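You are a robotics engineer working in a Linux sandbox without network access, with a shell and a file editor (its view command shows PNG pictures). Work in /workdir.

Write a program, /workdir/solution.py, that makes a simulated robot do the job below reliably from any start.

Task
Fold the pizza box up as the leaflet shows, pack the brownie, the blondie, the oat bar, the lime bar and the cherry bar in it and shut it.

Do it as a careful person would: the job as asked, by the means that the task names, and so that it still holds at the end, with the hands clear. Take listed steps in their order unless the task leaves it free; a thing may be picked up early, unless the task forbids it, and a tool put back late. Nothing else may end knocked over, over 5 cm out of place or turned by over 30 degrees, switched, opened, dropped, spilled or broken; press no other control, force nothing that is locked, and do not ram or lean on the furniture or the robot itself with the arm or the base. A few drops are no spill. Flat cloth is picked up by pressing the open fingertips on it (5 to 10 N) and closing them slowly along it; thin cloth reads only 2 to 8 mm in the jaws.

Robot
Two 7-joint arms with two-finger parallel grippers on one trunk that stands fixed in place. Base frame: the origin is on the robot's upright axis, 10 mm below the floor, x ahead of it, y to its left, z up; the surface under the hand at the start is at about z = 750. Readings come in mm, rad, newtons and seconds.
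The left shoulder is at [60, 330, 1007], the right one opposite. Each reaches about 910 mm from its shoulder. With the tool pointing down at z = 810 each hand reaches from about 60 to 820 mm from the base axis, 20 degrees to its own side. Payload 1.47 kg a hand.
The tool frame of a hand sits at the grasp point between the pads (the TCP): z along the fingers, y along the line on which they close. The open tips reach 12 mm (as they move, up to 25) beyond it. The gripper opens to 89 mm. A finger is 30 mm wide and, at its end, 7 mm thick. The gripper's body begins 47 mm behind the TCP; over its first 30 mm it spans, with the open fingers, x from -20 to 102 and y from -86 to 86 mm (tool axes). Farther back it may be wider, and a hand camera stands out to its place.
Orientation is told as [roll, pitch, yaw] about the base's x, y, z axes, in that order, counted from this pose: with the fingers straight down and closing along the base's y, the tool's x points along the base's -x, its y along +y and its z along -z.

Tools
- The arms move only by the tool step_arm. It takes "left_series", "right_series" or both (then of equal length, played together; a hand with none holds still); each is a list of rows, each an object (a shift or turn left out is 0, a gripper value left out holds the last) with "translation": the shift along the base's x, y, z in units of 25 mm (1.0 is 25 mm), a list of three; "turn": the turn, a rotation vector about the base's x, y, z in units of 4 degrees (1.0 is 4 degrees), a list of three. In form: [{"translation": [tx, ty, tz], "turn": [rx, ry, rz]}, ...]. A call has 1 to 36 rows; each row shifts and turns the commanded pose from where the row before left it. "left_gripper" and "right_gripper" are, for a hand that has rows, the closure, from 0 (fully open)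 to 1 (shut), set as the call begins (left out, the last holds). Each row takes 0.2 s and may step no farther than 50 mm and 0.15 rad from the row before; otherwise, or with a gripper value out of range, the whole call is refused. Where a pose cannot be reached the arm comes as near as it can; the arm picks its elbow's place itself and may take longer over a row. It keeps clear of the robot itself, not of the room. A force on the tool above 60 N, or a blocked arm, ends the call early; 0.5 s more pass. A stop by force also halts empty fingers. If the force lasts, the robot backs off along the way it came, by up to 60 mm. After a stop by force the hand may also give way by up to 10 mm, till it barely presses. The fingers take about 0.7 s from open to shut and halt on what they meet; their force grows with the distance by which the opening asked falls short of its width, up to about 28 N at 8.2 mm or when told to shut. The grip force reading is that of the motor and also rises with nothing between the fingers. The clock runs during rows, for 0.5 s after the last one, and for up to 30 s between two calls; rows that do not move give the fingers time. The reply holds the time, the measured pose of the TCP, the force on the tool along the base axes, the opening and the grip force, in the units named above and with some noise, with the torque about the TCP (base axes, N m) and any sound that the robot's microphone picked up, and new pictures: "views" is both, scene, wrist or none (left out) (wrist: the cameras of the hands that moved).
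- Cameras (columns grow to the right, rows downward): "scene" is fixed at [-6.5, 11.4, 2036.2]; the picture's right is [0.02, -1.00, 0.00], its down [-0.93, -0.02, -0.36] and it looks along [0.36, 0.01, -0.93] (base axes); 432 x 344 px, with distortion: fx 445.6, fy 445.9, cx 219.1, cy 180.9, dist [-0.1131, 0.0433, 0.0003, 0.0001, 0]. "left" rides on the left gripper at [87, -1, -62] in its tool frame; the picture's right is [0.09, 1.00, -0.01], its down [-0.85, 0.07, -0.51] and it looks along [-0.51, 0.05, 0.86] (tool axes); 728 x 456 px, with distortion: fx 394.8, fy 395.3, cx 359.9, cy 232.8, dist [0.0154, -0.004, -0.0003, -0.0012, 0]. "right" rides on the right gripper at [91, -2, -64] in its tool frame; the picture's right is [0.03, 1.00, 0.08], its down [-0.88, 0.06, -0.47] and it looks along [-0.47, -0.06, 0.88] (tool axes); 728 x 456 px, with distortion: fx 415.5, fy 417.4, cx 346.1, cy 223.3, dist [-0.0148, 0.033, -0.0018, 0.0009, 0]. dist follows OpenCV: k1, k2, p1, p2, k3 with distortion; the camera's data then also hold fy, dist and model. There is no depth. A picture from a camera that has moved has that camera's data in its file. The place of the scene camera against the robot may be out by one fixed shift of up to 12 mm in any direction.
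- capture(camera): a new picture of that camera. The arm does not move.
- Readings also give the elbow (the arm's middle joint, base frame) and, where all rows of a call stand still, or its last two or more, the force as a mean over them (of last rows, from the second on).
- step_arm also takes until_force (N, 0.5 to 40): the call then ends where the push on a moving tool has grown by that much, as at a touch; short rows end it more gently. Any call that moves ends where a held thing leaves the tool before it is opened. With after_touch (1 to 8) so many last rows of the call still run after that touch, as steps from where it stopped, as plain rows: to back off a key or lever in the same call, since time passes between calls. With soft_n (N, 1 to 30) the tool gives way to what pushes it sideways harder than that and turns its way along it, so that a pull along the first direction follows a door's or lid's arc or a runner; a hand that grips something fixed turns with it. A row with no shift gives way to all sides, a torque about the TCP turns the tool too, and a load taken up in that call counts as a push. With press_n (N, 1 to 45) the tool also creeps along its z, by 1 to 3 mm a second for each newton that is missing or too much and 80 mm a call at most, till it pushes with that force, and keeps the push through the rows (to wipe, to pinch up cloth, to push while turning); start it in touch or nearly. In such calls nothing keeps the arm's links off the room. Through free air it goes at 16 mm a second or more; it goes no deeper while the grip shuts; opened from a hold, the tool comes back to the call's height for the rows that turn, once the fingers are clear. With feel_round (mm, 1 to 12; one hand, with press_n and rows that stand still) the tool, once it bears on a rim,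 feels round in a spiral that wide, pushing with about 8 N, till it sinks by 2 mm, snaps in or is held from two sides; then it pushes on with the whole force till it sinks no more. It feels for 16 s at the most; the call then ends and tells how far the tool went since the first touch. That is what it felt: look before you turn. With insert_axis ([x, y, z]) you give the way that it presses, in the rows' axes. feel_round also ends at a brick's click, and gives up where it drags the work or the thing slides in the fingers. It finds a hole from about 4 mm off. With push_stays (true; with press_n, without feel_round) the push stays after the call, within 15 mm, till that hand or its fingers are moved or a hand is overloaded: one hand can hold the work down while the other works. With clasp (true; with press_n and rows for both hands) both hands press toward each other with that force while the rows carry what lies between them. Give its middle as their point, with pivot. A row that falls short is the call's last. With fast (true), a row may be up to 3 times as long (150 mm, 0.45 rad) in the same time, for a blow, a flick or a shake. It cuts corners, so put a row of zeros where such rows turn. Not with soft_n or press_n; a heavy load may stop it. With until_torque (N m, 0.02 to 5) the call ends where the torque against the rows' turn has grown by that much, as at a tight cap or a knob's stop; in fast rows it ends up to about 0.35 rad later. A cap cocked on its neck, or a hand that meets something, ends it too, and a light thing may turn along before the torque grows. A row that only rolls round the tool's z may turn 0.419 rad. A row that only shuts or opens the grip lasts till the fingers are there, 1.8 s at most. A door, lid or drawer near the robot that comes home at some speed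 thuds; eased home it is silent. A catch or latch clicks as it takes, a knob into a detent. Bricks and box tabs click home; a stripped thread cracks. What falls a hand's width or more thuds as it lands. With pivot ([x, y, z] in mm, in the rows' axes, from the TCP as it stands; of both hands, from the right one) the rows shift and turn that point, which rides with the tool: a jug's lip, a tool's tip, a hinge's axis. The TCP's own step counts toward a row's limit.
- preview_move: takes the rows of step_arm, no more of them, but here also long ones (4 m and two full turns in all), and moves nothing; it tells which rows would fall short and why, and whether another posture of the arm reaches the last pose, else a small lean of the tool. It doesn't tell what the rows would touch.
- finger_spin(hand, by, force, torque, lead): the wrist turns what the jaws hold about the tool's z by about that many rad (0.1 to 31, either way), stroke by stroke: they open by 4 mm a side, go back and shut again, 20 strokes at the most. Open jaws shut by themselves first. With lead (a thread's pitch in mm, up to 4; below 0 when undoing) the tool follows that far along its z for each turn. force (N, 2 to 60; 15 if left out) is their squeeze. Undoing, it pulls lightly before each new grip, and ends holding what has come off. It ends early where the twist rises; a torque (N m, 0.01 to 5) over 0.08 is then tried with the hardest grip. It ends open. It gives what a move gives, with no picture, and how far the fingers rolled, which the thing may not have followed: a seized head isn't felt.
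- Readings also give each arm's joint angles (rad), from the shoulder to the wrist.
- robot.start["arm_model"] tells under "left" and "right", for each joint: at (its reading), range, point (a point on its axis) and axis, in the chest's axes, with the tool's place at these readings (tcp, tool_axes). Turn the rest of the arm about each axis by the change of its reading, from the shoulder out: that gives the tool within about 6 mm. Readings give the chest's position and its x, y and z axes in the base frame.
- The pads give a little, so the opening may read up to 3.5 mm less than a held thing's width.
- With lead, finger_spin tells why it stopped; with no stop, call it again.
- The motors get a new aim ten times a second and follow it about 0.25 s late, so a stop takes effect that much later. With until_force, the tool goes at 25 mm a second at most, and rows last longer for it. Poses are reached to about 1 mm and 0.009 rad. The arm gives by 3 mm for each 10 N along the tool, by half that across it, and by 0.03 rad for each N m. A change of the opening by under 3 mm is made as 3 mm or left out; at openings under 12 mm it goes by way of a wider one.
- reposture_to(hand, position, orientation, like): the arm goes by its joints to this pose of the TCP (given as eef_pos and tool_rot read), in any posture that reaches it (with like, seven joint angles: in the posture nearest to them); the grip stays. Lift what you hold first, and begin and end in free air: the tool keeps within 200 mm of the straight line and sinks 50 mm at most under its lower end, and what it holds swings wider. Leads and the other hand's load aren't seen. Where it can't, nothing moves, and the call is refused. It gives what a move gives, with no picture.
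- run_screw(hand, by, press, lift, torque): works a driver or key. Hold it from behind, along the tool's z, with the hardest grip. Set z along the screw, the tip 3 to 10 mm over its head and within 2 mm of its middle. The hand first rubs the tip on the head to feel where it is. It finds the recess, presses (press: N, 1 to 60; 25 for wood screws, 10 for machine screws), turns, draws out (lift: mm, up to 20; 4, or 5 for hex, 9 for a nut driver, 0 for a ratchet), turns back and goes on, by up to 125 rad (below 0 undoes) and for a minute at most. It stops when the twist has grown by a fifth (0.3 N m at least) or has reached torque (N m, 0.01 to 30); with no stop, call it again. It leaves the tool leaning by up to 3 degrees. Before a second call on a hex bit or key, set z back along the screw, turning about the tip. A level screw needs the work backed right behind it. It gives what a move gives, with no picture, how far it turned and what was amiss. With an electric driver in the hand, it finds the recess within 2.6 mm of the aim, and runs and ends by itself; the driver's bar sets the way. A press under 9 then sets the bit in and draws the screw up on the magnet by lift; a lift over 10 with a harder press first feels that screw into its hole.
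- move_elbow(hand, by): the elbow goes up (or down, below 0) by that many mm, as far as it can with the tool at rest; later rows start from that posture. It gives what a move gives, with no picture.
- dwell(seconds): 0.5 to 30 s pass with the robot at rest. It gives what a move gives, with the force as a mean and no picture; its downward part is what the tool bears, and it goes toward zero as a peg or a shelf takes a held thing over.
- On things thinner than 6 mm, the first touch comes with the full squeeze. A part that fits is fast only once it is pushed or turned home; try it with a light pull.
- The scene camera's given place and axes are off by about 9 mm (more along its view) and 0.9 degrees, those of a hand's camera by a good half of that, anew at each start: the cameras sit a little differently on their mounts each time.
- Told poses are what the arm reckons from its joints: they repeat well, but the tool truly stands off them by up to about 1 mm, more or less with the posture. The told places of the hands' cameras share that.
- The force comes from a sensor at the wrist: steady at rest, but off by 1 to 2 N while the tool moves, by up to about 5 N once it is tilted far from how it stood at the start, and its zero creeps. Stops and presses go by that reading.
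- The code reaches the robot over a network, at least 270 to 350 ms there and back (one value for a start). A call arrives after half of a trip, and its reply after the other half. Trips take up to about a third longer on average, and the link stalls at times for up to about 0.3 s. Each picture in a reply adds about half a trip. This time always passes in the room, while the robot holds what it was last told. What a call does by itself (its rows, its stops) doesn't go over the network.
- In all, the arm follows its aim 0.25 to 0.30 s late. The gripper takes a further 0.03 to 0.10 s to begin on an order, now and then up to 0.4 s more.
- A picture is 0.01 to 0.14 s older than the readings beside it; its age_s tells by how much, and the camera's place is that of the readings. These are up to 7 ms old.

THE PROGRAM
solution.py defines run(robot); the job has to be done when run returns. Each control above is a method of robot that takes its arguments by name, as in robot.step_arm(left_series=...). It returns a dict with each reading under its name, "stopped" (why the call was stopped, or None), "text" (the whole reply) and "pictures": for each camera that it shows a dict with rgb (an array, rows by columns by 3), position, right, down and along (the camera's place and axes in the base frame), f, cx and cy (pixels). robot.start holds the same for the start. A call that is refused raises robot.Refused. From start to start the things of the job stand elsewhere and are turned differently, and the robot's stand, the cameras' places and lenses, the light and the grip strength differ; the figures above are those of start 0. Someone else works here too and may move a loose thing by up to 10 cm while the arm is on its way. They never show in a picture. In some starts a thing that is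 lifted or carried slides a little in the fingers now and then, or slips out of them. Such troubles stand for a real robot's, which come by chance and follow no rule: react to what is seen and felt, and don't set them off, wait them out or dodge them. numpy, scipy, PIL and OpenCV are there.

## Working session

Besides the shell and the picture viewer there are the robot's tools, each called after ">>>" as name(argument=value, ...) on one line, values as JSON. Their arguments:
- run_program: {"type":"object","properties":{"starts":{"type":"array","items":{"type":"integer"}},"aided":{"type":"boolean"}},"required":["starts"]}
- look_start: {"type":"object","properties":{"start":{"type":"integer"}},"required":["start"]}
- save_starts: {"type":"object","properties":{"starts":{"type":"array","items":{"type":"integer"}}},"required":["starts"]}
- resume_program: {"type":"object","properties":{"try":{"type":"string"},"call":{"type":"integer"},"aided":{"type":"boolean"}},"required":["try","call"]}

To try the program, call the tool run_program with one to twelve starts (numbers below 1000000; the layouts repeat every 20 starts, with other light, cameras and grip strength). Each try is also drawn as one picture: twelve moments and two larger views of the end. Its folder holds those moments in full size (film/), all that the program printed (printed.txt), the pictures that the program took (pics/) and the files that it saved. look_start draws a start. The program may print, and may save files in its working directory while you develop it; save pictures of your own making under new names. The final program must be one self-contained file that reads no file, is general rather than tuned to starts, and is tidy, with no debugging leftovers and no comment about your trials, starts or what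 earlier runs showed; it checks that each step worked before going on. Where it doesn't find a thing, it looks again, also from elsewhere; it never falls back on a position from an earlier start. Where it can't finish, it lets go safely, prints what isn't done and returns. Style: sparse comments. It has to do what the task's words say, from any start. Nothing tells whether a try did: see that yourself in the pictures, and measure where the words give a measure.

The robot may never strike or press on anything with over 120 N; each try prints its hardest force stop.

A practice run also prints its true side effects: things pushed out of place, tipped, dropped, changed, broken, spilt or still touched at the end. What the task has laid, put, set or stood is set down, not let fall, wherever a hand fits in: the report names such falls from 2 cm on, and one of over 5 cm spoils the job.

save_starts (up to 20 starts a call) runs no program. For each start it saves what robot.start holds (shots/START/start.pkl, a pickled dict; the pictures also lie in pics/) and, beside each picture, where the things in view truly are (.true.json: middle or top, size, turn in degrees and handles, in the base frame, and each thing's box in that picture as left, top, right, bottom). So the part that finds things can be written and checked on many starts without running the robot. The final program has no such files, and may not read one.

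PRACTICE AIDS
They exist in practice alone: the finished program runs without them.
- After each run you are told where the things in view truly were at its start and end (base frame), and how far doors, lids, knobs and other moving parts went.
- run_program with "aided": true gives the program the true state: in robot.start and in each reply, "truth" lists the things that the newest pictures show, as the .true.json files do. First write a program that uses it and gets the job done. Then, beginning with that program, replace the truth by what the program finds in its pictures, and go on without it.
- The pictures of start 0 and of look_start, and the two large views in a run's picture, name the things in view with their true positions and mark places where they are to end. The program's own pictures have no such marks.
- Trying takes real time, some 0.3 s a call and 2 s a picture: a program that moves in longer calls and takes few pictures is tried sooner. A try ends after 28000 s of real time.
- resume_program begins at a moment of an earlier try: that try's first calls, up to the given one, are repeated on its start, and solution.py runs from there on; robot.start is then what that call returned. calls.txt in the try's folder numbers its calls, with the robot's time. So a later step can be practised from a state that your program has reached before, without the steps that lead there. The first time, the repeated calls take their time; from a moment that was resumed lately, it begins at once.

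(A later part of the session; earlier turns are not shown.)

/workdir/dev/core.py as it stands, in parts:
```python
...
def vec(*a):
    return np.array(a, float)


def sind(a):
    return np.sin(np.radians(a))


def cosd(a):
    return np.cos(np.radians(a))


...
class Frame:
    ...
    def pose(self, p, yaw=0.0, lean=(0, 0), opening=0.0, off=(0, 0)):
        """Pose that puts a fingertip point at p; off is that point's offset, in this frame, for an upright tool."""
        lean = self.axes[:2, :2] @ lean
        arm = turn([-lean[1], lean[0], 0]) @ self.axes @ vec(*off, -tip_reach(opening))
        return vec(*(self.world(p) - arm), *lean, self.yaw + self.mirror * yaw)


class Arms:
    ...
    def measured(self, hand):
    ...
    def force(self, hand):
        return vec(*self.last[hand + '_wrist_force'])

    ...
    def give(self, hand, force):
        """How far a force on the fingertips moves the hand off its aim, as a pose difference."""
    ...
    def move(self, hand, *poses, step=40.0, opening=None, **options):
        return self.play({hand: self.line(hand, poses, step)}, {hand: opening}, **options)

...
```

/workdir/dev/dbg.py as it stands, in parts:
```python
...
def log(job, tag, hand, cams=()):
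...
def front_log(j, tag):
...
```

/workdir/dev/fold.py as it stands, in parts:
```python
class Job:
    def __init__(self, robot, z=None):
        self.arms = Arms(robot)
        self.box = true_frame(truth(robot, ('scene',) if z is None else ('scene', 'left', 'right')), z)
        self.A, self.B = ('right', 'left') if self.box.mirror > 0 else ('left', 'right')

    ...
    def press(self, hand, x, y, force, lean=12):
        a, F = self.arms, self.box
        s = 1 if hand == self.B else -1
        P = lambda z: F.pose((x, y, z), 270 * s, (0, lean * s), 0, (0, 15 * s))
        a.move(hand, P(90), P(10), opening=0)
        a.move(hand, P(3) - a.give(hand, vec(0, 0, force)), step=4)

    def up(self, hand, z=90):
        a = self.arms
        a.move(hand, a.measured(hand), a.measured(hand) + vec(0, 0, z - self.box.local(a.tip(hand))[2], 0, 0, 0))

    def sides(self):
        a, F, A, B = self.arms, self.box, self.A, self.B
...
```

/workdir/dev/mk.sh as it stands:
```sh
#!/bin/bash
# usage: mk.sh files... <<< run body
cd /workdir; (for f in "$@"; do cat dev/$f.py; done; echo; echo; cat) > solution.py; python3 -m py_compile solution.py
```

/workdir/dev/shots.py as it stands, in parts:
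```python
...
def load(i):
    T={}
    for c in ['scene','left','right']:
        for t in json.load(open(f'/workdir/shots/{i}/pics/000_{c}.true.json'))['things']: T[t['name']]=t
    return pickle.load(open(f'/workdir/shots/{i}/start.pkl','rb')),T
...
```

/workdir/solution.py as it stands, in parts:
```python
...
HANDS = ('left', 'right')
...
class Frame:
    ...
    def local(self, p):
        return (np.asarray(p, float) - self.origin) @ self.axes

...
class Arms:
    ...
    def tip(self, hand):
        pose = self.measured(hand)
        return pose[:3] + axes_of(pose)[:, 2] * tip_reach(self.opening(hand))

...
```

>>> resume_program(try="049_start6", call=63, aided=true)

```text
start 6: the program ran to its end; ended at 168 s after 13 calls; force stops 0; side effects: bake box is still touched; picture: runs/051_start6/film.png
truly, at the start (base frame, mm): pizza box middle [460.0, -27.0, 734.0], turned 0.0 degrees; brownie middle [668.0, -16.0, 755.0], turned -3.0 degrees; pizza box inside top [460.0, -25.0, 736.0], turned 0.0 degrees; blondie middle [692.0, -168.0, 755.0], turned 16.0 degrees; oat bar middle [666.0, 146.0, 755.0], turned 142.0 degrees; lime bar middle [681.0, 62.0, 756.0], turned 172.0 degrees; cherry bar middle [694.0, -77.0, 756.0], turned 20.0 degrees; pizza box right lid wing middle [563.0, 202.0, 734.0], turned to 0.0 degrees (shut 90.0, open 0.0); pizza box lid middle [462.0, 199.0, 734.0], turned to 0.0 degrees (shut 90.0, open 0.0); pizza box right back ear middle [572.0, 87.0, 734.0], turned to 0.0 degrees (shut 90.0, open 0.0); pizza box back wall middle [461.0, 89.0, 734.0], turned to -0.0 degrees (shut 90.0, open 0.0); pizza box lid flap middle [463.0, 305.0, 734.0], turned to 0.0 degrees (shut 90.0, open 0.0); pizza box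 left lid wing middle [362.0, 203.0, 734.0], turned to 0.0 degrees (shut 90.0, open 0.0); pizza box inner wall middle [459.0, -197.0, 734.0], turned to 0.0 degrees (shut 90.0, open 0.0); pizza box left back ear middle [351.0, 89.0, 734.0], turned to 0.0 degrees (shut 90.0, open 0.0); pizza box wall top middle [459.0, -170.0, 734.0], turned to -0.0 degrees (shut 90.0, open 0.0)
truly, at the end (base frame, mm): pizza box middle [465.0, -27.0, 734.0], turned -1.0 degrees; brownie middle [668.0, -16.0, 755.0], turned -3.0 degrees; pizza box inside top [465.0, -25.0, 736.0], turned -1.0 degrees; blondie middle [692.0, -168.0, 755.0], turned 16.0 degrees; oat bar middle [666.0, 146.0, 755.0], turned 142.0 degrees; lime bar middle [681.0, 62.0, 756.0], turned 172.0 degrees; cherry bar middle [694.0, -77.0, 756.0], turned 20.0 degrees; pizza box back wall middle [466.0, 89.0, 734.0], turned to 0.0 degrees (shut 90.0, open 0.0); pizza box left back ear middle [407.0, 59.0, 757.0], turned to 95.4 degrees (shut 90.0, open 0.0); pizza box right back ear middle [524.0, 58.0, 757.0], turned to 95.1 degrees (shut 90.0, open 0.0); pizza box wall top middle [464.0, -116.0, 783.0], turned to 74.1 degrees (shut 90.0, open 0.0); pizza box left side middle [379.0, -26.0, 758.0], turned to 91.5 degrees (shut 90.0, open 0.0); pizza box inner wall middle [464.0, -112.0, 760.0], turned to 104.7 degrees (shut 90.0, open 0.0); pizza box right side middle [551.0, -28.0, 758.0], turned to 91.5 degrees (shut 90.0, open 0.0); pizza box front wall middle [464.0, -119.0, 758.0], turned to 89.7 degrees (shut 90.0, open 0.0); pizza box lid middle [467.0, 199.0, 734.0], turned to -0.0 degrees (shut 90.0, open 0.0)
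truly, parts that move: pizza box right lid wing turns from 90 (shut) to 0 (open) degrees: 0 at the start, 0 to 0 on the way, 0 at the end; pizza box lid turns from 90 (shut) to 0 (open) degrees: 0 at the start, -0.1 to 0 on the way, -0 at the end; pizza box right back ear turns from 90 (shut) to 0 (open) degrees: 0 at the start, 0 to 95.2 on the way, 95.1 at the end; pizza box back wall turns from 90 (shut) to 0 (open) degrees: -0 at the start, -0 to -0 on the way, 0 at the end; pizza box lid flap turns from 90 (shut) to 0 (open) degrees: 0 at the start, 0 to 0 on the way, 0 at the end; pizza box left lid wing turns from 90 (shut) to 0 (open) degrees: 0 at the start, 0 to 0.1 on the way, 0.1 at the end; pizza box inner wall turns from 90 (shut) to 0 (open) degrees: 0 at the start, 0 to 110.1 on the way, 104.7 at the end; pizza box left back ear turns from 90 (shut) to 0 (open) degrees: 0 at the start, 0 to 95.5 on the way, 95.4 at the end
low [  0.1 -43.8   3.1] [-1.   1.3  3.6] o0.0 B [-2.6 -0.3 42.5] fw 88.2 wt 91.6 iw 56.0 S 91.6 91.6 ears nan nan (array([-0.1, -0.2]), -0.1) 
y-66 [  0.9 -52.9   3.2] [-0.5  5.8  2. ] o0.0 B [-2.2 -0.6 41.8] fw 88.7 wt 93.2 iw 67.1 S 91.6 91.6 ears nan nan (array([-0.1, -0.2]), -0.1) 
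y-69 [  0.9 -53.2   3.3] [ 1.4 15.6 -0.5] o0.0 B [-2.3 -0.9 42.1] fw 88.7 wt 93.0 iw 67.4 S 91.6 91.6 ears nan nan (array([-0. , -0.3]), -0.0) 
y-73 [  0.9 -55.8   3.4] [ 1.3 21.1 -2. ] o0.0 B [-2.1 -1.3 41.9] fw 88.6 wt 87.5 iw 75.5 S 91.6 91.5 ears nan nan (array([ 0. , -0.7]), 0.0) 
y-77 [  0.6 -58.7   3.5] [ 0.5 24.5 -1.1] o0.0 B [-1.6 -2.4 41.4] fw 88.6 wt 82.2 iw 83.7 S 91.6 91.5 ears nan nan (array([-0.1, -1.2]), -0.1) 
y-80 [  0.4 -62.5   3.8] [ 0.3 24.4 -0.3] o0.0 B [-1.8 -2.9 41.5] fw 88.9 wt 75.7 iw 94.1 S 91.5 91.5 ears nan nan (array([ 0.1, -1.9]), -0.1) 
y-83 [  0.4 -65.    3.7] [ 0.1 26.1 -1.2] o0.0 B [-1.5 -3.7 40.9] fw 89.1 wt 72.6 iw 99.7 S 91.5 91.5 ears nan nan (array([-0. , -2.5]), -0.2) 
y-83 [  0.6 -71.8   3.2] [-0.2 22.2  1.2] o0.0 B [-0.6 -4.8 39.8] fw 90.0 wt 70.0 iw 110.1 S 91.5 91.5 ears nan nan (array([ 0.1, -3.2]), -0.2) 
off [ -0.  -50.5   7.7] [-0.4 -0.   0. ] o0.0 B [-0.8 -4.2 40.4] fw 89.7 wt 73.4 iw 105.4 S 91.5 91.5 ears nan nan (array([ 0.1, -3.5]), -0.2) 
up [ -0.4 -15.2  78.9] [-0.4 -0.1 -0.2] o0.0 B [-0.7  4.6 42.9] fw 89.7 wt 74.0 iw 104.8 S 91.5 91.5 ears nan nan (array([ 0.1, -3.5]), -0.3)
```

```bash
cd /workdir
tail -3 runs/051_start6/calls.txt; dev/mk.sh core dbg fold <<'EOF'
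def run(robot):
    j = Job(robot, 733); a = j.arms; A, B = j.A, j.B; F = j.box
    Q = lambda y, z, lean=0: F.pose((0, y, z), -270, (0, lean), 0, (0, 0))
    G = lambda y, z: a.give(A, F.axes @ vec(0, y, z))
    a.move(A, Q(-87, 70), Q(-87, 56), views='wrist'); front_log(j, 'low')
    for z, f in ((53, 5), (52, 10), (51, 15), (51, 22), (51, 30), (51, 40)):
        a.move(A, Q(-87, z) - G(0, f), step=2, views='wrist'); front_log(j, 'f%d' % f)
    a.move(A, Q(-87, 80), views='both'); front_log(j, 'up')
EOF
```

```text
74 162.8 s step_arm
75 165.9 s step_arm
76 167.8 s step_arm
```

>>> resume_program(try="051_start6", call=76, aided=true)

```text
start 6: the program ran to its end; ended at 184 s after 11 calls; force stops 0; side effects: bake box is still touched; picture: runs/052_start6/film.png
truly, at the start (base frame, mm): pizza box middle [460.0, -27.0, 734.0], turned 0.0 degrees; brownie middle [668.0, -16.0, 755.0], turned -3.0 degrees; pizza box inside top [460.0, -25.0, 736.0], turned 0.0 degrees; blondie middle [692.0, -168.0, 755.0], turned 16.0 degrees; oat bar middle [666.0, 146.0, 755.0], turned 142.0 degrees; lime bar middle [681.0, 62.0, 756.0], turned 172.0 degrees; cherry bar middle [694.0, -77.0, 756.0], turned 20.0 degrees; pizza box right lid wing middle [563.0, 202.0, 734.0], turned to 0.0 degrees (shut 90.0, open 0.0); pizza box lid middle [462.0, 199.0, 734.0], turned to 0.0 degrees (shut 90.0, open 0.0); pizza box right back ear middle [572.0, 87.0, 734.0], turned to 0.0 degrees (shut 90.0, open 0.0); pizza box back wall middle [461.0, 89.0, 734.0], turned to -0.0 degrees (shut 90.0, open 0.0); pizza box lid flap middle [463.0, 305.0, 734.0], turned to 0.0 degrees (shut 90.0, open 0.0); pizza box left lid wing middle [362.0, 203.0, 734.0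], turned to 0.0 degrees (shut 90.0, open 0.0); pizza box inner wall middle [459.0, -197.0, 734.0], turned to 0.0 degrees (shut 90.0, open 0.0); pizza box left back ear middle [351.0, 89.0, 734.0], turned to 0.0 degrees (shut 90.0, open 0.0); pizza box wall top middle [459.0, -170.0, 734.0], turned to -0.0 degrees (shut 90.0, open 0.0)
truly, at the end (base frame, mm): pizza box middle [465.0, -27.0, 734.0], turned -1.0 degrees; brownie middle [668.0, -16.0, 755.0], turned -3.0 degrees; pizza box inside top [465.0, -26.0, 736.0], turned -1.0 degrees; blondie middle [692.0, -168.0, 755.0], turned 16.0 degrees; oat bar middle [666.0, 146.0, 755.0], turned 142.0 degrees; lime bar middle [681.0, 62.0, 756.0], turned 172.0 degrees; cherry bar middle [694.0, -77.0, 756.0], turned 20.0 degrees; pizza box wall top middle [464.0, -116.0, 782.0], turned to 92.9 degrees (shut 90.0, open 0.0); pizza box back wall middle [466.0, 89.0, 734.0], turned to 0.0 degrees (shut 90.0, open 0.0); pizza box left back ear middle [407.0, 59.0, 757.0], turned to 95.4 degrees (shut 90.0, open 0.0); pizza box right back ear middle [525.0, 58.0, 757.0], turned to 95.1 degrees (shut 90.0, open 0.0); pizza box front wall middle [464.0, -119.0, 758.0], turned to 89.4 degrees (shut 90.0, open 0.0); pizza box inner wall middle [464.0, -112.0, 758.0], turned to 86.3 degrees (shut 90.0, open 0.0); pizza box left front ear middle [407.0, -115.0, 757.0], turned to 89.6 degrees (shut 90.0, open 0.0); pizza box left side middle [379.0, -26.0, 758.0], turned to 91.5 degrees (shut 90.0, open 0.0); pizza box right side middle [551.0, -28.0, 758.0], turned to 91.5 degrees (shut 90.0, open 0.0)
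truly, parts that move: pizza box right lid wing turns from 90 (shut) to 0 (open) degrees: 0 at the start, 0 to 0 on the way, 0 at the end; pizza box lid turns from 90 (shut) to 0 (open) degrees: 0 at the start, -0.1 to 0 on the way, -0 at the end; pizza box right back ear turns from 90 (shut) to 0 (open) degrees: 0 at the start, 0 to 95.1 on the way, 95.1 at the end; pizza box back wall turns from 90 (shut) to 0 (open) degrees: -0 at the start, -0 to -0 on the way, 0 at the end; pizza box lid flap turns from 90 (shut) to 0 (open) degrees: 0 at the start, 0 to 0 on the way, 0 at the end; pizza box left lid wing turns from 90 (shut) to 0 (open) degrees: 0 at the start, 0 to 0.1 on the way, 0.1 at the end; pizza box inner wall turns from 90 (shut) to 0 (open) degrees: 0 at the start, 0 to 110.1 on the way, 86.3 at the end; pizza box left back ear turns from 90 (shut) to 0 (open) degrees: 0 at the start, 0 to 95.5 on the way, 95.4 at the end
low [  1.  -86.8  56.7] [-0.1 -0.2  0. ] o0.0 B [-0.8  4.4 43.3] fw 89.6 wt 74.9 iw 104.0 S 91.5 91.5 ears 90 nan (array([0., 0.]), 0.0) 
f5 [  0.6 -87.5  52.4] [0.6 0.2 2.6] o0.0 B [-0.8  4.6 43. ] fw 89.6 wt 76.1 iw 102.8 S 91.5 91.5 ears 90 nan (array([0., 0.]), 0.0) 
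f10 [  0.4 -87.5  51.6] [0.1 0.6 8.1] o0.0 B [-0.6  4.5 42.8] fw 89.5 wt 80.9 iw 98.1 S 91.5 91.5 ears 90 nan (array([0., 0.]), 0.0) ['heard: click, click']
f15 [  0.8 -87.   50.9] [-1.5 -0.3 14.9] o0.0 B [-0.6  4.2 43.1] fw 89.7 wt 84.7 iw 94.4 S 91.5 91.5 ears 90 nan (array([0., 0.]), 0.0) 
f22 [  0.7 -87.3  50.6] [-0.   0.4 19.7] o0.0 B [-0.3  4.3 42.5] fw 89.4 wt 87.7 iw 91.4 S 91.5 91.5 ears 90 nan (array([0., 0.]), 0.0) 
f30 [  0.5 -87.3  50.4] [ 0.1  0.9 26.7] o0.0 B [-0.1  3.9 42.2] fw 89.4 wt 90.1 iw 89.1 S 91.5 91.5 ears 90 nan (array([0., 0.]), 0.0) 
f40 [  0.5 -87.   50.1] [-0.2  0.3 37.7] o0.0 B [-0.2  4.1 42.7] fw 89.6 wt 92.8 iw 86.4 S 91.5 91.5 ears 90 nan (array([0., 0.]), 0.0) 
up [  0.6 -87.8  80.6] [-0.1 -0.2  0.6] o0.0 B [-1.   4.5 43.9] fw 89.4 wt 92.9 iw 86.3 S 91.5 91.5 ears 90 nan (array([0. , 0.1]), -0.1)
```

```bash
cd /workdir
tail -2 runs/052_start6/calls.txt; ls v | head -80
```

```text
86 182.3 s step_arm
87 183.7 s step_arm
a.png
b.png
scenes0.png
scenes1.png
```

```bash
cd /workdir && ls runs/002*/pics runs/003*/pics runs/001* 2>/dev/null | head -40; python3 -c "
import json
for t in json.load(open('shots/6/pics/000_scene.true.json')) if isinstance(json.load(open('shots/6/pics/000_scene.true.json')),list) else json.load(open('shots/6/pics/000_scene.true.json'))['things']:
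    if 'lid' in t['name'] or t['name']=='pizza box' or 'inside' in t['name'] or 'brownie' in t['name']: print(t)
"
```

```text
runs/002_start0/pics:
000_left.json
000_left.png
000_right.json
000_right.png
000_scene.json
000_scene.png
001_left.json
001_left.png
002_left.json
002_left.png
003_left.json
003_left.png
005_left.json
005_left.png
006_left.json
006_left.png
007_left.json
007_left.png
009_left.json
009_left.png
010_left.json
010_left.png
011_left.json
011_left.png
013_left.json
013_left.png
014_left.json
014_left.png
015_left.json
015_left.png
017_left.json
017_left.png
017_right.json
017_right.png
018_left.json
018_left.png
018_right.json
018_right.png
020_left.json
{'name': 'pizza box', 'centre': [460.0, -27.0, 734.0], 'size': [173.0, 183.0, 3.0], 'yaw': 0.0, 'tilt': 0, 'foot_top_z': [733.0, 736.0], 'box': [178, 181, 268, 267]}
{'name': 'brownie', 'centre': [668.0, -16.0, 755.0], 'size': [45.0, 45.0, 21.0], 'yaw': -3.0, 'tilt': 0, 'foot_top_z': [744.0, 765.0], 'box': [238, 140, 258, 161]}
{'name': 'pizza box inside', 'top': [460.0, -25.0, 736.0], 'size': [146.0, 146.0], 'yaw': 0.0}
{'name': 'pizza box right lid wing', 'centre': [563.0, 202.0, 734.0], 'handles': [[576.0, 212.0, 734.0]], 'moves': 'turns', 'axis': [-0.01, -1.0, 0.0], 'pivot': [544.0, 199.0, 734.0], 'now': 0.0, 'shut_open': [90.0, 0.0], 'box': [134, 144, 186, 174]}
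{'name': 'pizza box lid', 'centre': [462.0, 199.0, 734.0], 'moves': 'turns', 'axis': [1.0, -0.01, 0.0], 'pivot': [461.0, 113.0, 734.0], 'now': 0.0, 'shut_open': [90.0, 0.0], 'box': [103, 153, 187, 230]}
{'name': 'pizza box lid flap', 'centre': [463.0, 305.0, 734.0], 'handles': [[463.0, 318.0, 734.0]], 'moves': 'turns', 'axis': [1.0, -0.01, 0.0], 'pivot': [463.0, 286.0, 734.0], 'now': 0.0, 'shut_open': [90.0, 0.0], 'box': [93, 154, 130, 202]}
{'name': 'pizza box left lid wing', 'centre': [362.0, 203.0, 734.0], 'handles': [[348.0, 214.0, 734.0]], 'moves': 'turns', 'axis': [0.01, 1.0, 0.0], 'pivot': [380.0, 200.0, 734.0], 'now': 0.0, 'shut_open': [90.0, 0.0], 'box': [103, 205, 159, 236]}
```

```bash
cd /workdir && cat dev/mont.py && rm -f v/b.png && python3 dev/mont.py v/b.png 4 0.5 1 runs/002_start0/pics/0{17,18,20}_*.png $(ls runs/002_start0/pics/02[1-9]*.png runs/002_start0/pics/03*.png 2>/dev/null | head -6); ls runs/002_start0/pics/*.png | tail -12; ls runs | head
```

```text
import sys,cv2,numpy as np
# usage: mont.py out cols scale flip files...
out,cols,scale,flip=sys.argv[1],int(sys.argv[2]),float(sys.argv[3]),int(sys.argv[4])
ims=[]
for f in sys.argv[5:]:
    im=cv2.imread(f)
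    if flip and 'scene' not in f: im=im[::-1,::-1].copy()
    if ims: s=H/im.shape[0]
    else: s=scale
    im=cv2.resize(im,None,fx=s,fy=s,interpolation=cv2.INTER_AREA if s<1 else cv2.INTER_CUBIC)
    if not ims: H=im.shape[0]
    cv2.putText(im,f.split('/')[-1][:-4],(3,14),0,0.5,(0,255,255),1)
    ims.append(im)
W=max(i.shape[1] for i in ims);H=max(i.shape[0] for i in ims)
ims=[cv2.copyMakeBorder(i,0,H-i.shape[0],0,W-i.shape[1],0) for i in ims]
while len(ims)%cols: ims.append(np.zeros_like(ims[0]))
cv2.imwrite(out,np.vstack([np.hstack(ims[i:i+cols]) for i in range(0,len(ims),cols)]))
runs/002_start0/pics/010_left.png
runs/002_start0/pics/011_left.png
runs/002_start0/pics/013_left.png
runs/002_start0/pics/014_left.png
runs/002_start0/pics/015_left.png
runs/002_start0/pics/017_left.png
runs/002_start0/pics/017_right.png
runs/002_start0/pics/018_left.png
runs/002_start0/pics/018_right.png
runs/002_start0/pics/020_left.png
runs/002_start0/pics/020_right.png
runs/002_start0/pics/020_scene.png
002_start0
003_start6
004_start6
005_start6
006_start6
007_start6
008_start6
009_start6
010_start6
011_start6
```

```bash
cd /workdir && rm -f v/b.png && python3 dev/mont.py v/b.png 4 0.4 0 runs/002_start0/pics/00[1-9]_left.png runs/002_start0/pics/01[0-5]_left.png
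```

```text
(no output)
```

View /workdir/v/b.png

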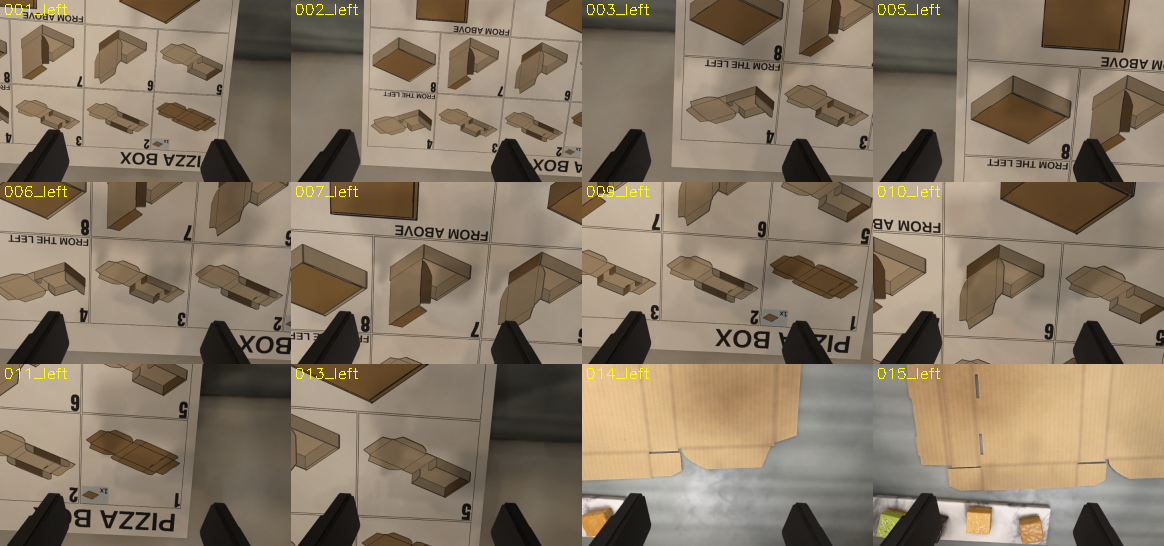

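```bash
cd /workdir && dev/mk.sh core dbg fold <<'EOF'
def run(robot):
    j = Job(robot, 733); a = j.arms; A, B = j.A, j.B; F = j.box
    P = lambda y, z, lean=0: F.pose((0, y, z), 270, (0, lean), 0, (0, -15))
    j.up(B); a.move(B, P(358, 90)); j.press(A, 0, 0, 42, 4)
    a.move(B, P(358, 8)); a.aim[B] = a.measured(B)
    a.move(B, P(356, -1, -2))
    def arc(t, n, down=0):
        f = 4 * min(1, t / 9); L = 38
        return P(313 + L * cosd(t) + 1.5 * sind(t), 1.5 + L * sind(t) - 1.5 * cosd(t), -2) - a.give(B, F.axes @ vec(0, (n * cosd(t) + f * sind(t)), n * sind(t) - f * cosd(t) + down))
    a.move(B, arc(0, 0, 3), arc(0, 8, 3), arc(0, 15, 3), arc(0, 22, 2)); log(j, 'load', B, ['scene'])
    for ts in ((0, 8, 16), (24, 32), (40, 48)):
        a.move(B, *[arc(t, 22) for t in ts]); log(j, 'arc', B, ['scene'])
    a.move(B, arc(48, 8), P(350, 24), P(360, 14), P(359, 4, 8), step=8); log(j, 'under', B, ['scene'])
    for ts in ((1, 3, 6), (10, 15, 20), (30, 40), (50, 60, 70), (80, 90, 100)):
        a.move(B, *[P(91.5 + 250 * cosd(t), 238 * sind(t), min(8 + 2 * t, 22)) for t in ts], step=15); log(j, 't%d' % ts[-1], B, ['scene'])
    robot.dwell(seconds=2)
    a.move(B, *[P(91.5 + 250 * cosd(t), 238 * sind(t), 22) for t in (85, 70, 55, 45)], P(330, 170, 10), P(330, 280, 10), step=25); log(j, 'free', B, ['scene'])
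EOF
```

```text
(no output)
```

>>> resume_program(try="052_start6", call=87, aided=true)

```text
start 6: the program ran to its end; ended at 230 s after 32 calls; force stops 1, the hardest at 101 N; side effects: bake box is still touched; picture: runs/053_start6/film.png
truly, at the start (base frame, mm): pizza box middle [460.0, -27.0, 734.0], turned 0.0 degrees; brownie middle [668.0, -16.0, 755.0], turned -3.0 degrees; pizza box inside top [460.0, -25.0, 736.0], turned 0.0 degrees; blondie middle [692.0, -168.0, 755.0], turned 16.0 degrees; oat bar middle [666.0, 146.0, 755.0], turned 142.0 degrees; lime bar middle [681.0, 62.0, 756.0], turned 172.0 degrees; cherry bar middle [694.0, -77.0, 756.0], turned 20.0 degrees; pizza box right lid wing middle [563.0, 202.0, 734.0], turned to 0.0 degrees (shut 90.0, open 0.0); pizza box lid middle [462.0, 199.0, 734.0], turned to 0.0 degrees (shut 90.0, open 0.0); pizza box right back ear middle [572.0, 87.0, 734.0], turned to 0.0 degrees (shut 90.0, open 0.0); pizza box back wall middle [461.0, 89.0, 734.0], turned to -0.0 degrees (shut 90.0, open 0.0); pizza box lid flap middle [463.0, 305.0, 734.0], turned to 0.0 degrees (shut 90.0, open 0.0); pizza box left lid wing middle [362.0, 203.0, 734.0], turned to 0.0 degrees (shut 90.0, open 0.0); pizza box inner wall middle [459.0, -197.0, 734.0], turned to 0.0 degrees (shut 90.0, open 0.0); pizza box left back ear middle [351.0, 89.0, 734.0], turned to 0.0 degrees (shut 90.0, open 0.0); pizza box wall top middle [459.0, -170.0, 734.0], turned to -0.0 degrees (shut 90.0, open 0.0)
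truly, at the end (base frame, mm): pizza box middle [465.0, -42.0, 734.0], turned -1.0 degrees; brownie middle [668.0, -16.0, 755.0], turned -3.0 degrees; pizza box inside top [465.0, -41.0, 736.0], turned -1.0 degrees; blondie middle [692.0, -168.0, 755.0], turned 16.0 degrees; oat bar middle [666.0, 146.0, 755.0], turned 142.0 degrees; lime bar middle [681.0, 62.0, 756.0], turned 172.0 degrees; cherry bar middle [694.0, -77.0, 756.0], turned 20.0 degrees; pizza box left back ear middle [407.0, 44.0, 757.0], turned to 95.3 degrees (shut 90.0, open 0.0); pizza box right back ear middle [525.0, 43.0, 757.0], turned to 95.0 degrees (shut 90.0, open 0.0); pizza box left side middle [379.0, -42.0, 758.0], turned to 91.5 degrees (shut 90.0, open 0.0); pizza box right side middle [551.0, -43.0, 758.0], turned to 91.5 degrees (shut 90.0, open 0.0); pizza box back wall middle [466.0, 73.0, 734.0], turned to 0.0 degrees (shut 90.0, open 0.0); pizza box inner wall middle [464.0, -127.0, 758.0], turned to 86.3 degrees (shut 90.0, open 0.0); pizza box wall top middle [464.0, -131.0, 782.0], turned to 92.8 degrees (shut 90.0, open 0.0); pizza box lid middle [467.0, 184.0, 734.0], turned to -0.0 degrees (shut 90.0, open 0.0); marble slab middle [678.0, -3.0, 738.0], turned -87.0 degrees
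truly, parts that move: pizza box right lid wing turns from 90 (shut) to 0 (open) degrees: 0 at the start, 0 to 0 on the way, 0 at the end; pizza box lid turns from 90 (shut) to 0 (open) degrees: 0 at the start, 0 to 0 on the way, -0 at the end; pizza box right back ear turns from 90 (shut) to 0 (open) degrees: 0 at the start, 0 to 95.1 on the way, 95 at the end; pizza box back wall turns from 90 (shut) to 0 (open) degrees: -0 at the start, -0 to -0 on the way, 0 at the end; pizza box lid flap turns from 90 (shut) to 0 (open) degrees: 0 at the start, 0 to 0 on the way, 0 at the end; pizza box left lid wing turns from 90 (shut) to 0 (open) degrees: 0 at the start, 0 to 0.1 on the way, 0.1 at the end; pizza box inner wall turns from 90 (shut) to 0 (open) degrees: 0 at the start, 0 to 104.8 on the way, 86.3 at the end; pizza box left back ear turns from 90 (shut) to 0 (open) degrees: 0 at the start, 0 to 95.4 on the way, 95.3 at the end
load t=200 [  0.9 353.9   0. ] F [-0.   4.3  4.1] o0.0 oth [-0.4  0.2  3.1] Ls=91.5 Rs=91.5 Lbe=95.3 Rbe=95.0 fw=89.4 wt=92.8 iw=86.3 box [  0.  -13.5] 0.1 
arc t=202 [  0.2 350.9   9.8] F [0.4 0.3 0.3] o0.0 oth [-0.2  0.7  2.7] Ls=91.5 Rs=91.5 Lbe=95.3 Rbe=95.0 fw=89.4 wt=92.8 iw=86.3 box [  0.2 -15.1] -0.0 
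arc t=203 [ -1.8 348.1  16.9] F [ 0.1  0.7 -0.1] o0.0 oth [-0.2  0.4  2.6] Ls=91.5 Rs=91.5 Lbe=95.3 Rbe=95.0 fw=89.4 wt=92.8 iw=86.3 box [  0.2 -15.2] 0.0 
arc t=205 [ -2.6 344.2  22.9] F [0.7 0.2 0. ] o0.0 oth [-0.5  0.2  3. ] Ls=91.5 Rs=91.5 Lbe=95.3 Rbe=95.0 fw=89.4 wt=92.8 iw=86.3 box [  0.2 -15.2] 0.0 
under t=208 [  0.2 374.1   2. ] F [-0.1  0.3  1.4] o0.0 oth [-0.3  0.2  2.9] Ls=91.5 Rs=91.5 Lbe=95.3 Rbe=95.0 fw=89.4 wt=92.8 iw=86.3 box [  0.2 -15.2] 0.0 
t6 t=210 [  0.2 353.8  19. ] F [-0.4  0.5 -0.1] o0.0 oth [-0.6 -0.   2.6] Ls=91.5 Rs=91.5 Lbe=95.3 Rbe=95.0 fw=89.4 wt=92.8 iw=86.3 box [  0.2 -15.2] 0.0 
t20 t=213 [  0.5 340.3  75.5] F [-0.5  0.4 -0.3] o0.0 oth [-0.6 -0.3  3.1] Ls=91.5 Rs=91.5 Lbe=95.3 Rbe=95.0 fw=89.4 wt=92.8 iw=86.3 box [  0.2 -15.2] 0.0 
t40 t=215 [  0.2 296.9 147. ] F [-0.4  0.2 -0.2] o0.0 oth [-0.6  0.1  3. ] Ls=91.5 Rs=91.5 Lbe=95.3 Rbe=95.0 fw=89.4 wt=92.8 iw=86.3 box [  0.2 -15.2] 0.0 
t70 t=218 [  0.8 190.4 217.2] F [-0.3  0.5  0.1] o0.0 oth [-0.4 -0.   2.6] Ls=91.5 Rs=91.5 Lbe=95.3 Rbe=95.0 fw=89.4 wt=92.8 iw=86.3 box [  0.2 -15.2] 0.1 
t100 t=222 [  0.6  61.9 228.2] F [-0.5  0.6 -0.4] o0.0 oth [-0.3 -0.3  2.4] Ls=91.5 Rs=91.5 Lbe=95.3 Rbe=95.0 fw=89.4 wt=92.8 iw=86.3 box [  0.2 -15.2] 0.1 
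free t=230 [  0.1 343.9 276.6] F [-0.1  0.3  0.1] o0.0 oth [-0.2 -0.   3.2] Ls=91.5 Rs=91.5 Lbe=95.3 Rbe=95.0 fw=89.4 wt=92.8 iw=86.3 box [  0.2 -15.2] 0.1
```

View /workdir/runs/053_start6/film.png

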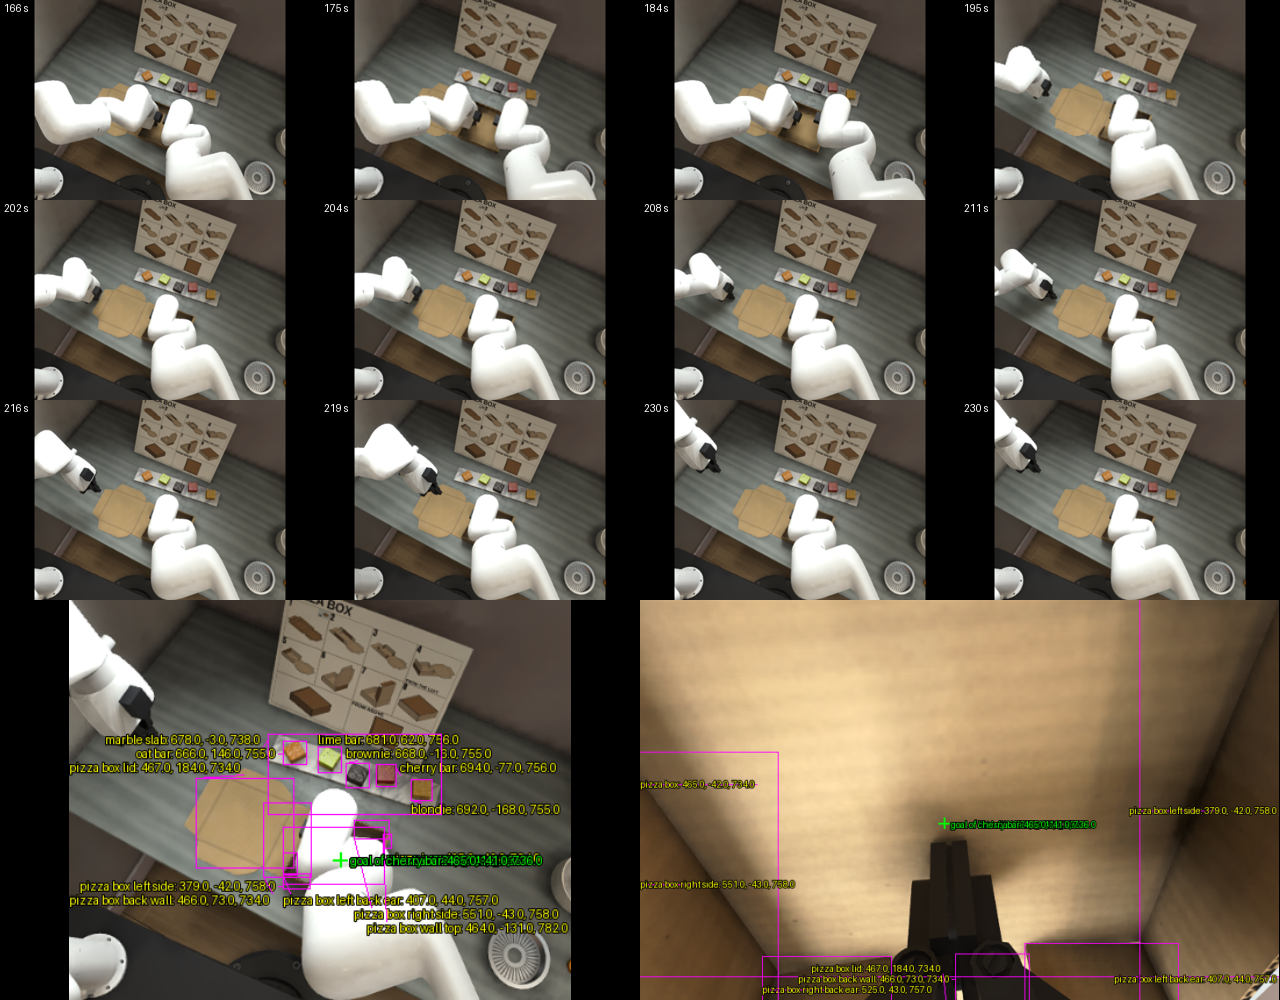

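```bash
cd /workdir && sed -n 87,102p runs/053_start6/calls.txt; ls runs/053_start6
```

```text
87 183.7 s step_arm
88 184.4 s capture
89 184.9 s capture
90 185.4 s capture
91 187.2 s step_arm
92 189.7 s step_arm
93 192.3 s step_arm
94 195.2 s step_arm
95 196.8 s step_arm
96 197.9 s step_arm
97 199.6 s step_arm
98 200.0 s capture
99 201.6 s step_arm
100 201.9 s capture
101 203.4 s step_arm
102 203.7 s capture
calls.txt
film
film.png
pics
printed.txt
solution.py
```

```bash
cd /workdir && cat >> dev/dbg.py <<'EOF'

_play = Arms.play
def _logged(self, paths, openings=None, **options):
    why = _play(self, paths, openings, **options)
    if why and 'until_force' not in options:
        print('!! STOP', why, {h: (p[-1], self.measured(h), self.force(h)) for h, p in paths.items()}, [l[:300] for l in self.last['text'].split('\n') if not l.startswith(('left_', 'right_', 'chest', 'left joints', 'right joints'))])
    return why
Arms.play = _logged
EOF
dev/mk.sh core dbg fold <<'EOF'
def run(robot):
    j = Job(robot, 733); a = j.arms; A, B = j.A, j.B; F = j.box
    P = lambda y, z, lean=0: F.pose((0, y, z), 270, (0, lean), 0, (0, -15))
    j.up(B); a.move(B, P(358, 90)); j.press(A, 0, 0, 42, 4); log(j, 'press', A)
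    a.move(B, P(358, 8)); a.aim[B] = a.measured(B); log(j, 'down', B)
EOF
```

```text
(no output)
```

>>> resume_program(try="052_start6", call=87, aided=true)

```text
start 6: the program ran to its end; ended at 198 s after 8 calls; force stops 0; side effects: grey table is still touched; bake box is still touched; picture: runs/054_start6/film.png
truly, at the start (base frame, mm): pizza box middle [460.0, -27.0, 734.0], turned 0.0 degrees; brownie middle [668.0, -16.0, 755.0], turned -3.0 degrees; pizza box inside top [460.0, -25.0, 736.0], turned 0.0 degrees; blondie middle [692.0, -168.0, 755.0], turned 16.0 degrees; oat bar middle [666.0, 146.0, 755.0], turned 142.0 degrees; lime bar middle [681.0, 62.0, 756.0], turned 172.0 degrees; cherry bar middle [694.0, -77.0, 756.0], turned 20.0 degrees; pizza box right lid wing middle [563.0, 202.0, 734.0], turned to 0.0 degrees (shut 90.0, open 0.0); pizza box lid middle [462.0, 199.0, 734.0], turned to 0.0 degrees (shut 90.0, open 0.0); pizza box right back ear middle [572.0, 87.0, 734.0], turned to 0.0 degrees (shut 90.0, open 0.0); pizza box back wall middle [461.0, 89.0, 734.0], turned to -0.0 degrees (shut 90.0, open 0.0); pizza box lid flap middle [463.0, 305.0, 734.0], turned to 0.0 degrees (shut 90.0, open 0.0); pizza box left lid wing middle [362.0, 203.0, 734.0], turned to 0.0 degrees (shut 90.0, open 0.0); pizza box inner wall middle [459.0, -197.0, 734.0], turned to 0.0 degrees (shut 90.0, open 0.0); pizza box left back ear middle [351.0, 89.0, 734.0], turned to 0.0 degrees (shut 90.0, open 0.0); pizza box wall top middle [459.0, -170.0, 734.0], turned to -0.0 degrees (shut 90.0, open 0.0)
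truly, at the end (base frame, mm): pizza box middle [465.0, -27.0, 734.0], turned -1.0 degrees; brownie middle [668.0, -16.0, 755.0], turned -3.0 degrees; pizza box inside top [465.0, -26.0, 736.0], turned -1.0 degrees; blondie middle [692.0, -168.0, 755.0], turned 16.0 degrees; oat bar middle [666.0, 146.0, 755.0], turned 142.0 degrees; lime bar middle [681.0, 62.0, 756.0], turned 172.0 degrees; cherry bar middle [694.0, -77.0, 756.0], turned 20.0 degrees; pizza box lid flap middle [468.0, 305.0, 734.0], turned to 0.0 degrees (shut 90.0, open 0.0); pizza box left side middle [379.0, -26.0, 758.0], turned to 91.5 degrees (shut 90.0, open 0.0); pizza box right side middle [551.0, -28.0, 758.0], turned to 91.5 degrees (shut 90.0, open 0.0); pizza box left back ear middle [407.0, 59.0, 757.0], turned to 95.4 degrees (shut 90.0, open 0.0); pizza box right back ear middle [525.0, 58.0, 757.0], turned to 95.1 degrees (shut 90.0, open 0.0); pizza box inner wall middle [464.0, -112.0, 758.0], turned to 86.3 degrees (shut 90.0, open 0.0); pizza box wall top middle [464.0, -116.0, 782.0], turned to 92.8 degrees (shut 90.0, open 0.0); pizza box back wall middle [466.0, 88.0, 734.0], turned to 0.0 degrees (shut 90.0, open 0.0); pizza box lid middle [467.0, 199.0, 734.0], turned to -0.0 degrees (shut 90.0, open 0.0)
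truly, parts that move: pizza box right lid wing turns from 90 (shut) to 0 (open) degrees: 0 at the start, 0 to 0 on the way, 0 at the end; pizza box lid turns from 90 (shut) to 0 (open) degrees: 0 at the start, 0 to 0 on the way, -0 at the end; pizza box right back ear turns from 90 (shut) to 0 (open) degrees: 0 at the start, 0 to 95.1 on the way, 95.1 at the end; pizza box back wall turns from 90 (shut) to 0 (open) degrees: -0 at the start, -0 to -0 on the way, 0 at the end; pizza box lid flap turns from 90 (shut) to 0 (open) degrees: 0 at the start, 0 to 0 on the way, 0 at the end; pizza box left lid wing turns from 90 (shut) to 0 (open) degrees: 0 at the start, 0 to 0.1 on the way, 0.1 at the end; pizza box inner wall turns from 90 (shut) to 0 (open) degrees: 0 at the start, 0 to 86.3 on the way, 86.3 at the end; pizza box left back ear turns from 90 (shut) to 0 (open) degrees: 0 at the start, 0 to 95.4 on the way, 95.4 at the end
press t=197 [-2.  13.5  2.6] F [-1.2  0.9 40. ] o0.0 oth [0.3 0.4 0.1]   
down t=198 [ -7.4 376.5  -0.4] F [-10.5  -0.9  45.7] o0.0 oth [-0.1  1.  39.5]
```

```bash
cd /workdir && python3 - <<'EOF'
s=open('dev/fold.py').read()
s=s.replace("""        self.arms = Arms(robot)
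""","""        self.arms = a = Arms(robot)
        a.aim = {h: a.aim[h] - a.give(h, a.force(h)) for h in HANDS}
""")
s=s.replace("""self.box.local(a.tip(hand))[2], 0, 0, 0))
""","""self.box.local(a.tip(hand))[2], 0, 0, 0))
        a.aim[hand] = a.measured(hand)
""")
open('dev/fold.py','w').write(s)
EOF
sed -n '/^def run/,$p' runs/053_start6/solution.py | dev/mk.sh core dbg fold
```

```text
(no output)
```

>>> resume_program(try="052_start6", call=87, aided=true)

```text
start 6: the program ran to its end; ended at 231 s after 32 calls; force stops 1, the hardest at 60 N; side effects: bake box is still touched; picture: runs/055_start6/film.png
truly, at the start (base frame, mm): pizza box middle [460.0, -27.0, 734.0], turned 0.0 degrees; brownie middle [668.0, -16.0, 755.0], turned -3.0 degrees; pizza box inside top [460.0, -25.0, 736.0], turned 0.0 degrees; blondie middle [692.0, -168.0, 755.0], turned 16.0 degrees; oat bar middle [666.0, 146.0, 755.0], turned 142.0 degrees; lime bar middle [681.0, 62.0, 756.0], turned 172.0 degrees; cherry bar middle [694.0, -77.0, 756.0], turned 20.0 degrees; pizza box right lid wing middle [563.0, 202.0, 734.0], turned to 0.0 degrees (shut 90.0, open 0.0); pizza box lid middle [462.0, 199.0, 734.0], turned to 0.0 degrees (shut 90.0, open 0.0); pizza box right back ear middle [572.0, 87.0, 734.0], turned to 0.0 degrees (shut 90.0, open 0.0); pizza box back wall middle [461.0, 89.0, 734.0], turned to -0.0 degrees (shut 90.0, open 0.0); pizza box lid flap middle [463.0, 305.0, 734.0], turned to 0.0 degrees (shut 90.0, open 0.0); pizza box left lid wing middle [362.0, 203.0, 734.0], turned to 0.0 degrees (shut 90.0, open 0.0); pizza box inner wall middle [459.0, -197.0, 734.0], turned to 0.0 degrees (shut 90.0, open 0.0); pizza box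 left back ear middle [351.0, 89.0, 734.0], turned to 0.0 degrees (shut 90.0, open 0.0); pizza box wall top middle [459.0, -170.0, 734.0], turned to -0.0 degrees (shut 90.0, open 0.0)
truly, at the end (base frame, mm): pizza box middle [465.0, -37.0, 734.0], turned -1.0 degrees; brownie middle [668.0, -16.0, 755.0], turned -3.0 degrees; pizza box inside top [465.0, -35.0, 736.0], turned -1.0 degrees; blondie middle [692.0, -168.0, 755.0], turned 16.0 degrees; oat bar middle [666.0, 146.0, 755.0], turned 142.0 degrees; lime bar middle [681.0, 62.0, 756.0], turned 172.0 degrees; cherry bar middle [694.0, -77.0, 756.0], turned 20.0 degrees; pizza box left side middle [379.0, -36.0, 758.0], turned to 91.5 degrees (shut 90.0, open 0.0); pizza box left back ear middle [407.0, 50.0, 757.0], turned to 95.3 degrees (shut 90.0, open 0.0); pizza box right back ear middle [525.0, 49.0, 757.0], turned to 95.0 degrees (shut 90.0, open 0.0); pizza box right side middle [551.0, -37.0, 758.0], turned to 91.5 degrees (shut 90.0, open 0.0); pizza box back wall middle [466.0, 79.0, 734.0], turned to 0.0 degrees (shut 90.0, open 0.0); pizza box inner wall middle [464.0, -121.0, 758.0], turned to 86.3 degrees (shut 90.0, open 0.0); pizza box wall top middle [464.0, -125.0, 782.0], turned to 92.8 degrees (shut 90.0, open 0.0); pizza box lid middle [467.0, 190.0, 734.0], turned to -0.0 degrees (shut 90.0, open 0.0); marble slab middle [678.0, -3.0, 738.0], turned -87.0 degrees
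truly, parts that move: pizza box right lid wing turns from 90 (shut) to 0 (open) degrees: 0 at the start, 0 to 0 on the way, 0 at the end; pizza box lid turns from 90 (shut) to 0 (open) degrees: 0 at the start, -0.1 to 2.3 on the way, -0 at the end; pizza box right back ear turns from 90 (shut) to 0 (open) degrees: 0 at the start, 0 to 95.1 on the way, 95 at the end; pizza box back wall turns from 90 (shut) to 0 (open) degrees: -0 at the start, -0 to -0 on the way, 0 at the end; pizza box lid flap turns from 90 (shut) to 0 (open) degrees: 0 at the start, 0 to 6.3 on the way, 6.3 at the end; pizza box left lid wing turns from 90 (shut) to 0 (open) degrees: 0 at the start, 0 to 0 on the way, 0 at the end; pizza box inner wall turns from 90 (shut) to 0 (open) degrees: 0 at the start, 0 to 86.3 on the way, 86.3 at the end; pizza box left back ear turns from 90 (shut) to 0 (open) degrees: 0 at the start, 0 to 95.4 on the way, 95.3 at the end
load t=200 [ -0.4 367.3   0.4] F [-3.2 25.   6. ] o0.0 oth [-1.2 -0.  41.1] Ls=91.5 Rs=91.5 Lbe=95.4 Rbe=95.1 fw=89.4 wt=92.8 iw=86.3 box [ 0.  -0.2] 0.0 
arc t=202 [ -0.1 367.    9.1] F [ 0.7 27.1  1.1] o0.0 oth [-1.6 -0.7 41.5] Ls=91.5 Rs=91.5 Lbe=95.4 Rbe=95.1 fw=89.4 wt=92.8 iw=86.3 lid=2.3 box [ 0.  -0.3] 0.1 
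!! STOP stopped in row 2 (left hand): the force on the tool passed its limit at 60 N (the readings are from after the stop); the commanded pose is now the measured one {'left': (array([466.9, 320.2, 774.7,   0.3,  -1. , 268.3]), array([468.3, 333.3, 774.4,  -0.1,  -2. , 269.5]), array([1. , 0.3, 0.2]))} ['time_s: 203.9', 'stops so far: 1, the hardest at 60 N', 'stopped in row 2 (left hand): the force on the tool passed its limit at 60 N (the readings are from after the stop); the commanded pose is now the measured one']
arc t=204 [ -0.1 361.4  17.2] F [1.  0.3 0.2] o0.0 oth [-0.6 -0.9  3. ] Ls=91.5 Rs=91.5 Lbe=95.4 Rbe=95.1 fw=89.4 wt=92.8 iw=86.3 fl=5.8 box [ 0.  -0.5] -0.0 ['stopped in row 2 (left hand): the force on the tool passed its limit at 60 N (the readings are from after the stop); the commanded pose is now the measured one']
arc t=206 [ -3.4 344.8  23.3] F [0.3 0.3 0. ] o0.0 oth [-0.3 -1.1  3.5] Ls=91.5 Rs=91.5 Lbe=95.4 Rbe=95.1 fw=89.4 wt=92.8 iw=86.3 fl=5.8 box [ 0.  -0.5] -0.0 
under t=209 [  0.9 374.9   2.2] F [0.5 0.3 0.3] o0.0 oth [-0.3 -1.1  3.7] Ls=91.5 Rs=91.5 Lbe=95.4 Rbe=95.1 fw=89.4 wt=92.8 iw=86.3 fl=5.8 box [ 0.  -0.5] -0.0 
t6 t=211 [  0.9 355.6  20.2] F [-0.   0.3 -0.3] o0.0 oth [-0.6 -0.9  3.4] Ls=91.5 Rs=91.5 Lbe=95.3 Rbe=95.0 fw=89.4 wt=92.8 iw=86.3 fl=6.3 box [ 0.1 -9.4] 0.0 
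t20 t=214 [  0.7 342.   76. ] F [-0.3  0.3 -0.6] o0.0 oth [-0.6 -0.9  3.7] Ls=91.5 Rs=91.5 Lbe=95.3 Rbe=95.0 fw=89.4 wt=92.8 iw=86.3 fl=6.3 box [ 0.1 -9.4] 0.0 
t40 t=216 [  0.6 298.  147.6] F [-0.6  0.6 -0.4] o0.0 oth [-0.4 -0.5  3.6] Ls=91.5 Rs=91.5 Lbe=95.3 Rbe=95.0 fw=89.4 wt=92.8 iw=86.3 fl=6.3 box [ 0.1 -9.4] 0.0 
t70 t=219 [  0.9 191.8 218. ] F [-0.6  0.6  0. ] o0.0 oth [-0.3 -0.5  3.7] Ls=91.5 Rs=91.5 Lbe=95.3 Rbe=95.0 fw=89.4 wt=92.8 iw=86.3 box [ 0.1 -9.3] 0.1 
t100 t=223 [  1.5  62.8 228.8] F [-0.2  0.2 -0.2] o0.0 oth [-0.1 -0.4  3.2] Ls=91.5 Rs=91.5 Lbe=95.3 Rbe=95.0 fw=89.4 wt=92.8 iw=86.3 box [ 0.1 -9.3] 0.1 
free t=231 [  0.6 345.5 276.8] F [0.2 0.5 0. ] o0.0 oth [ 0.3 -0.3  2.5] Ls=91.5 Rs=91.5 Lbe=95.3 Rbe=95.0 fw=89.4 wt=92.8 iw=86.3 box [ 0.1 -9.3] 0.1
```

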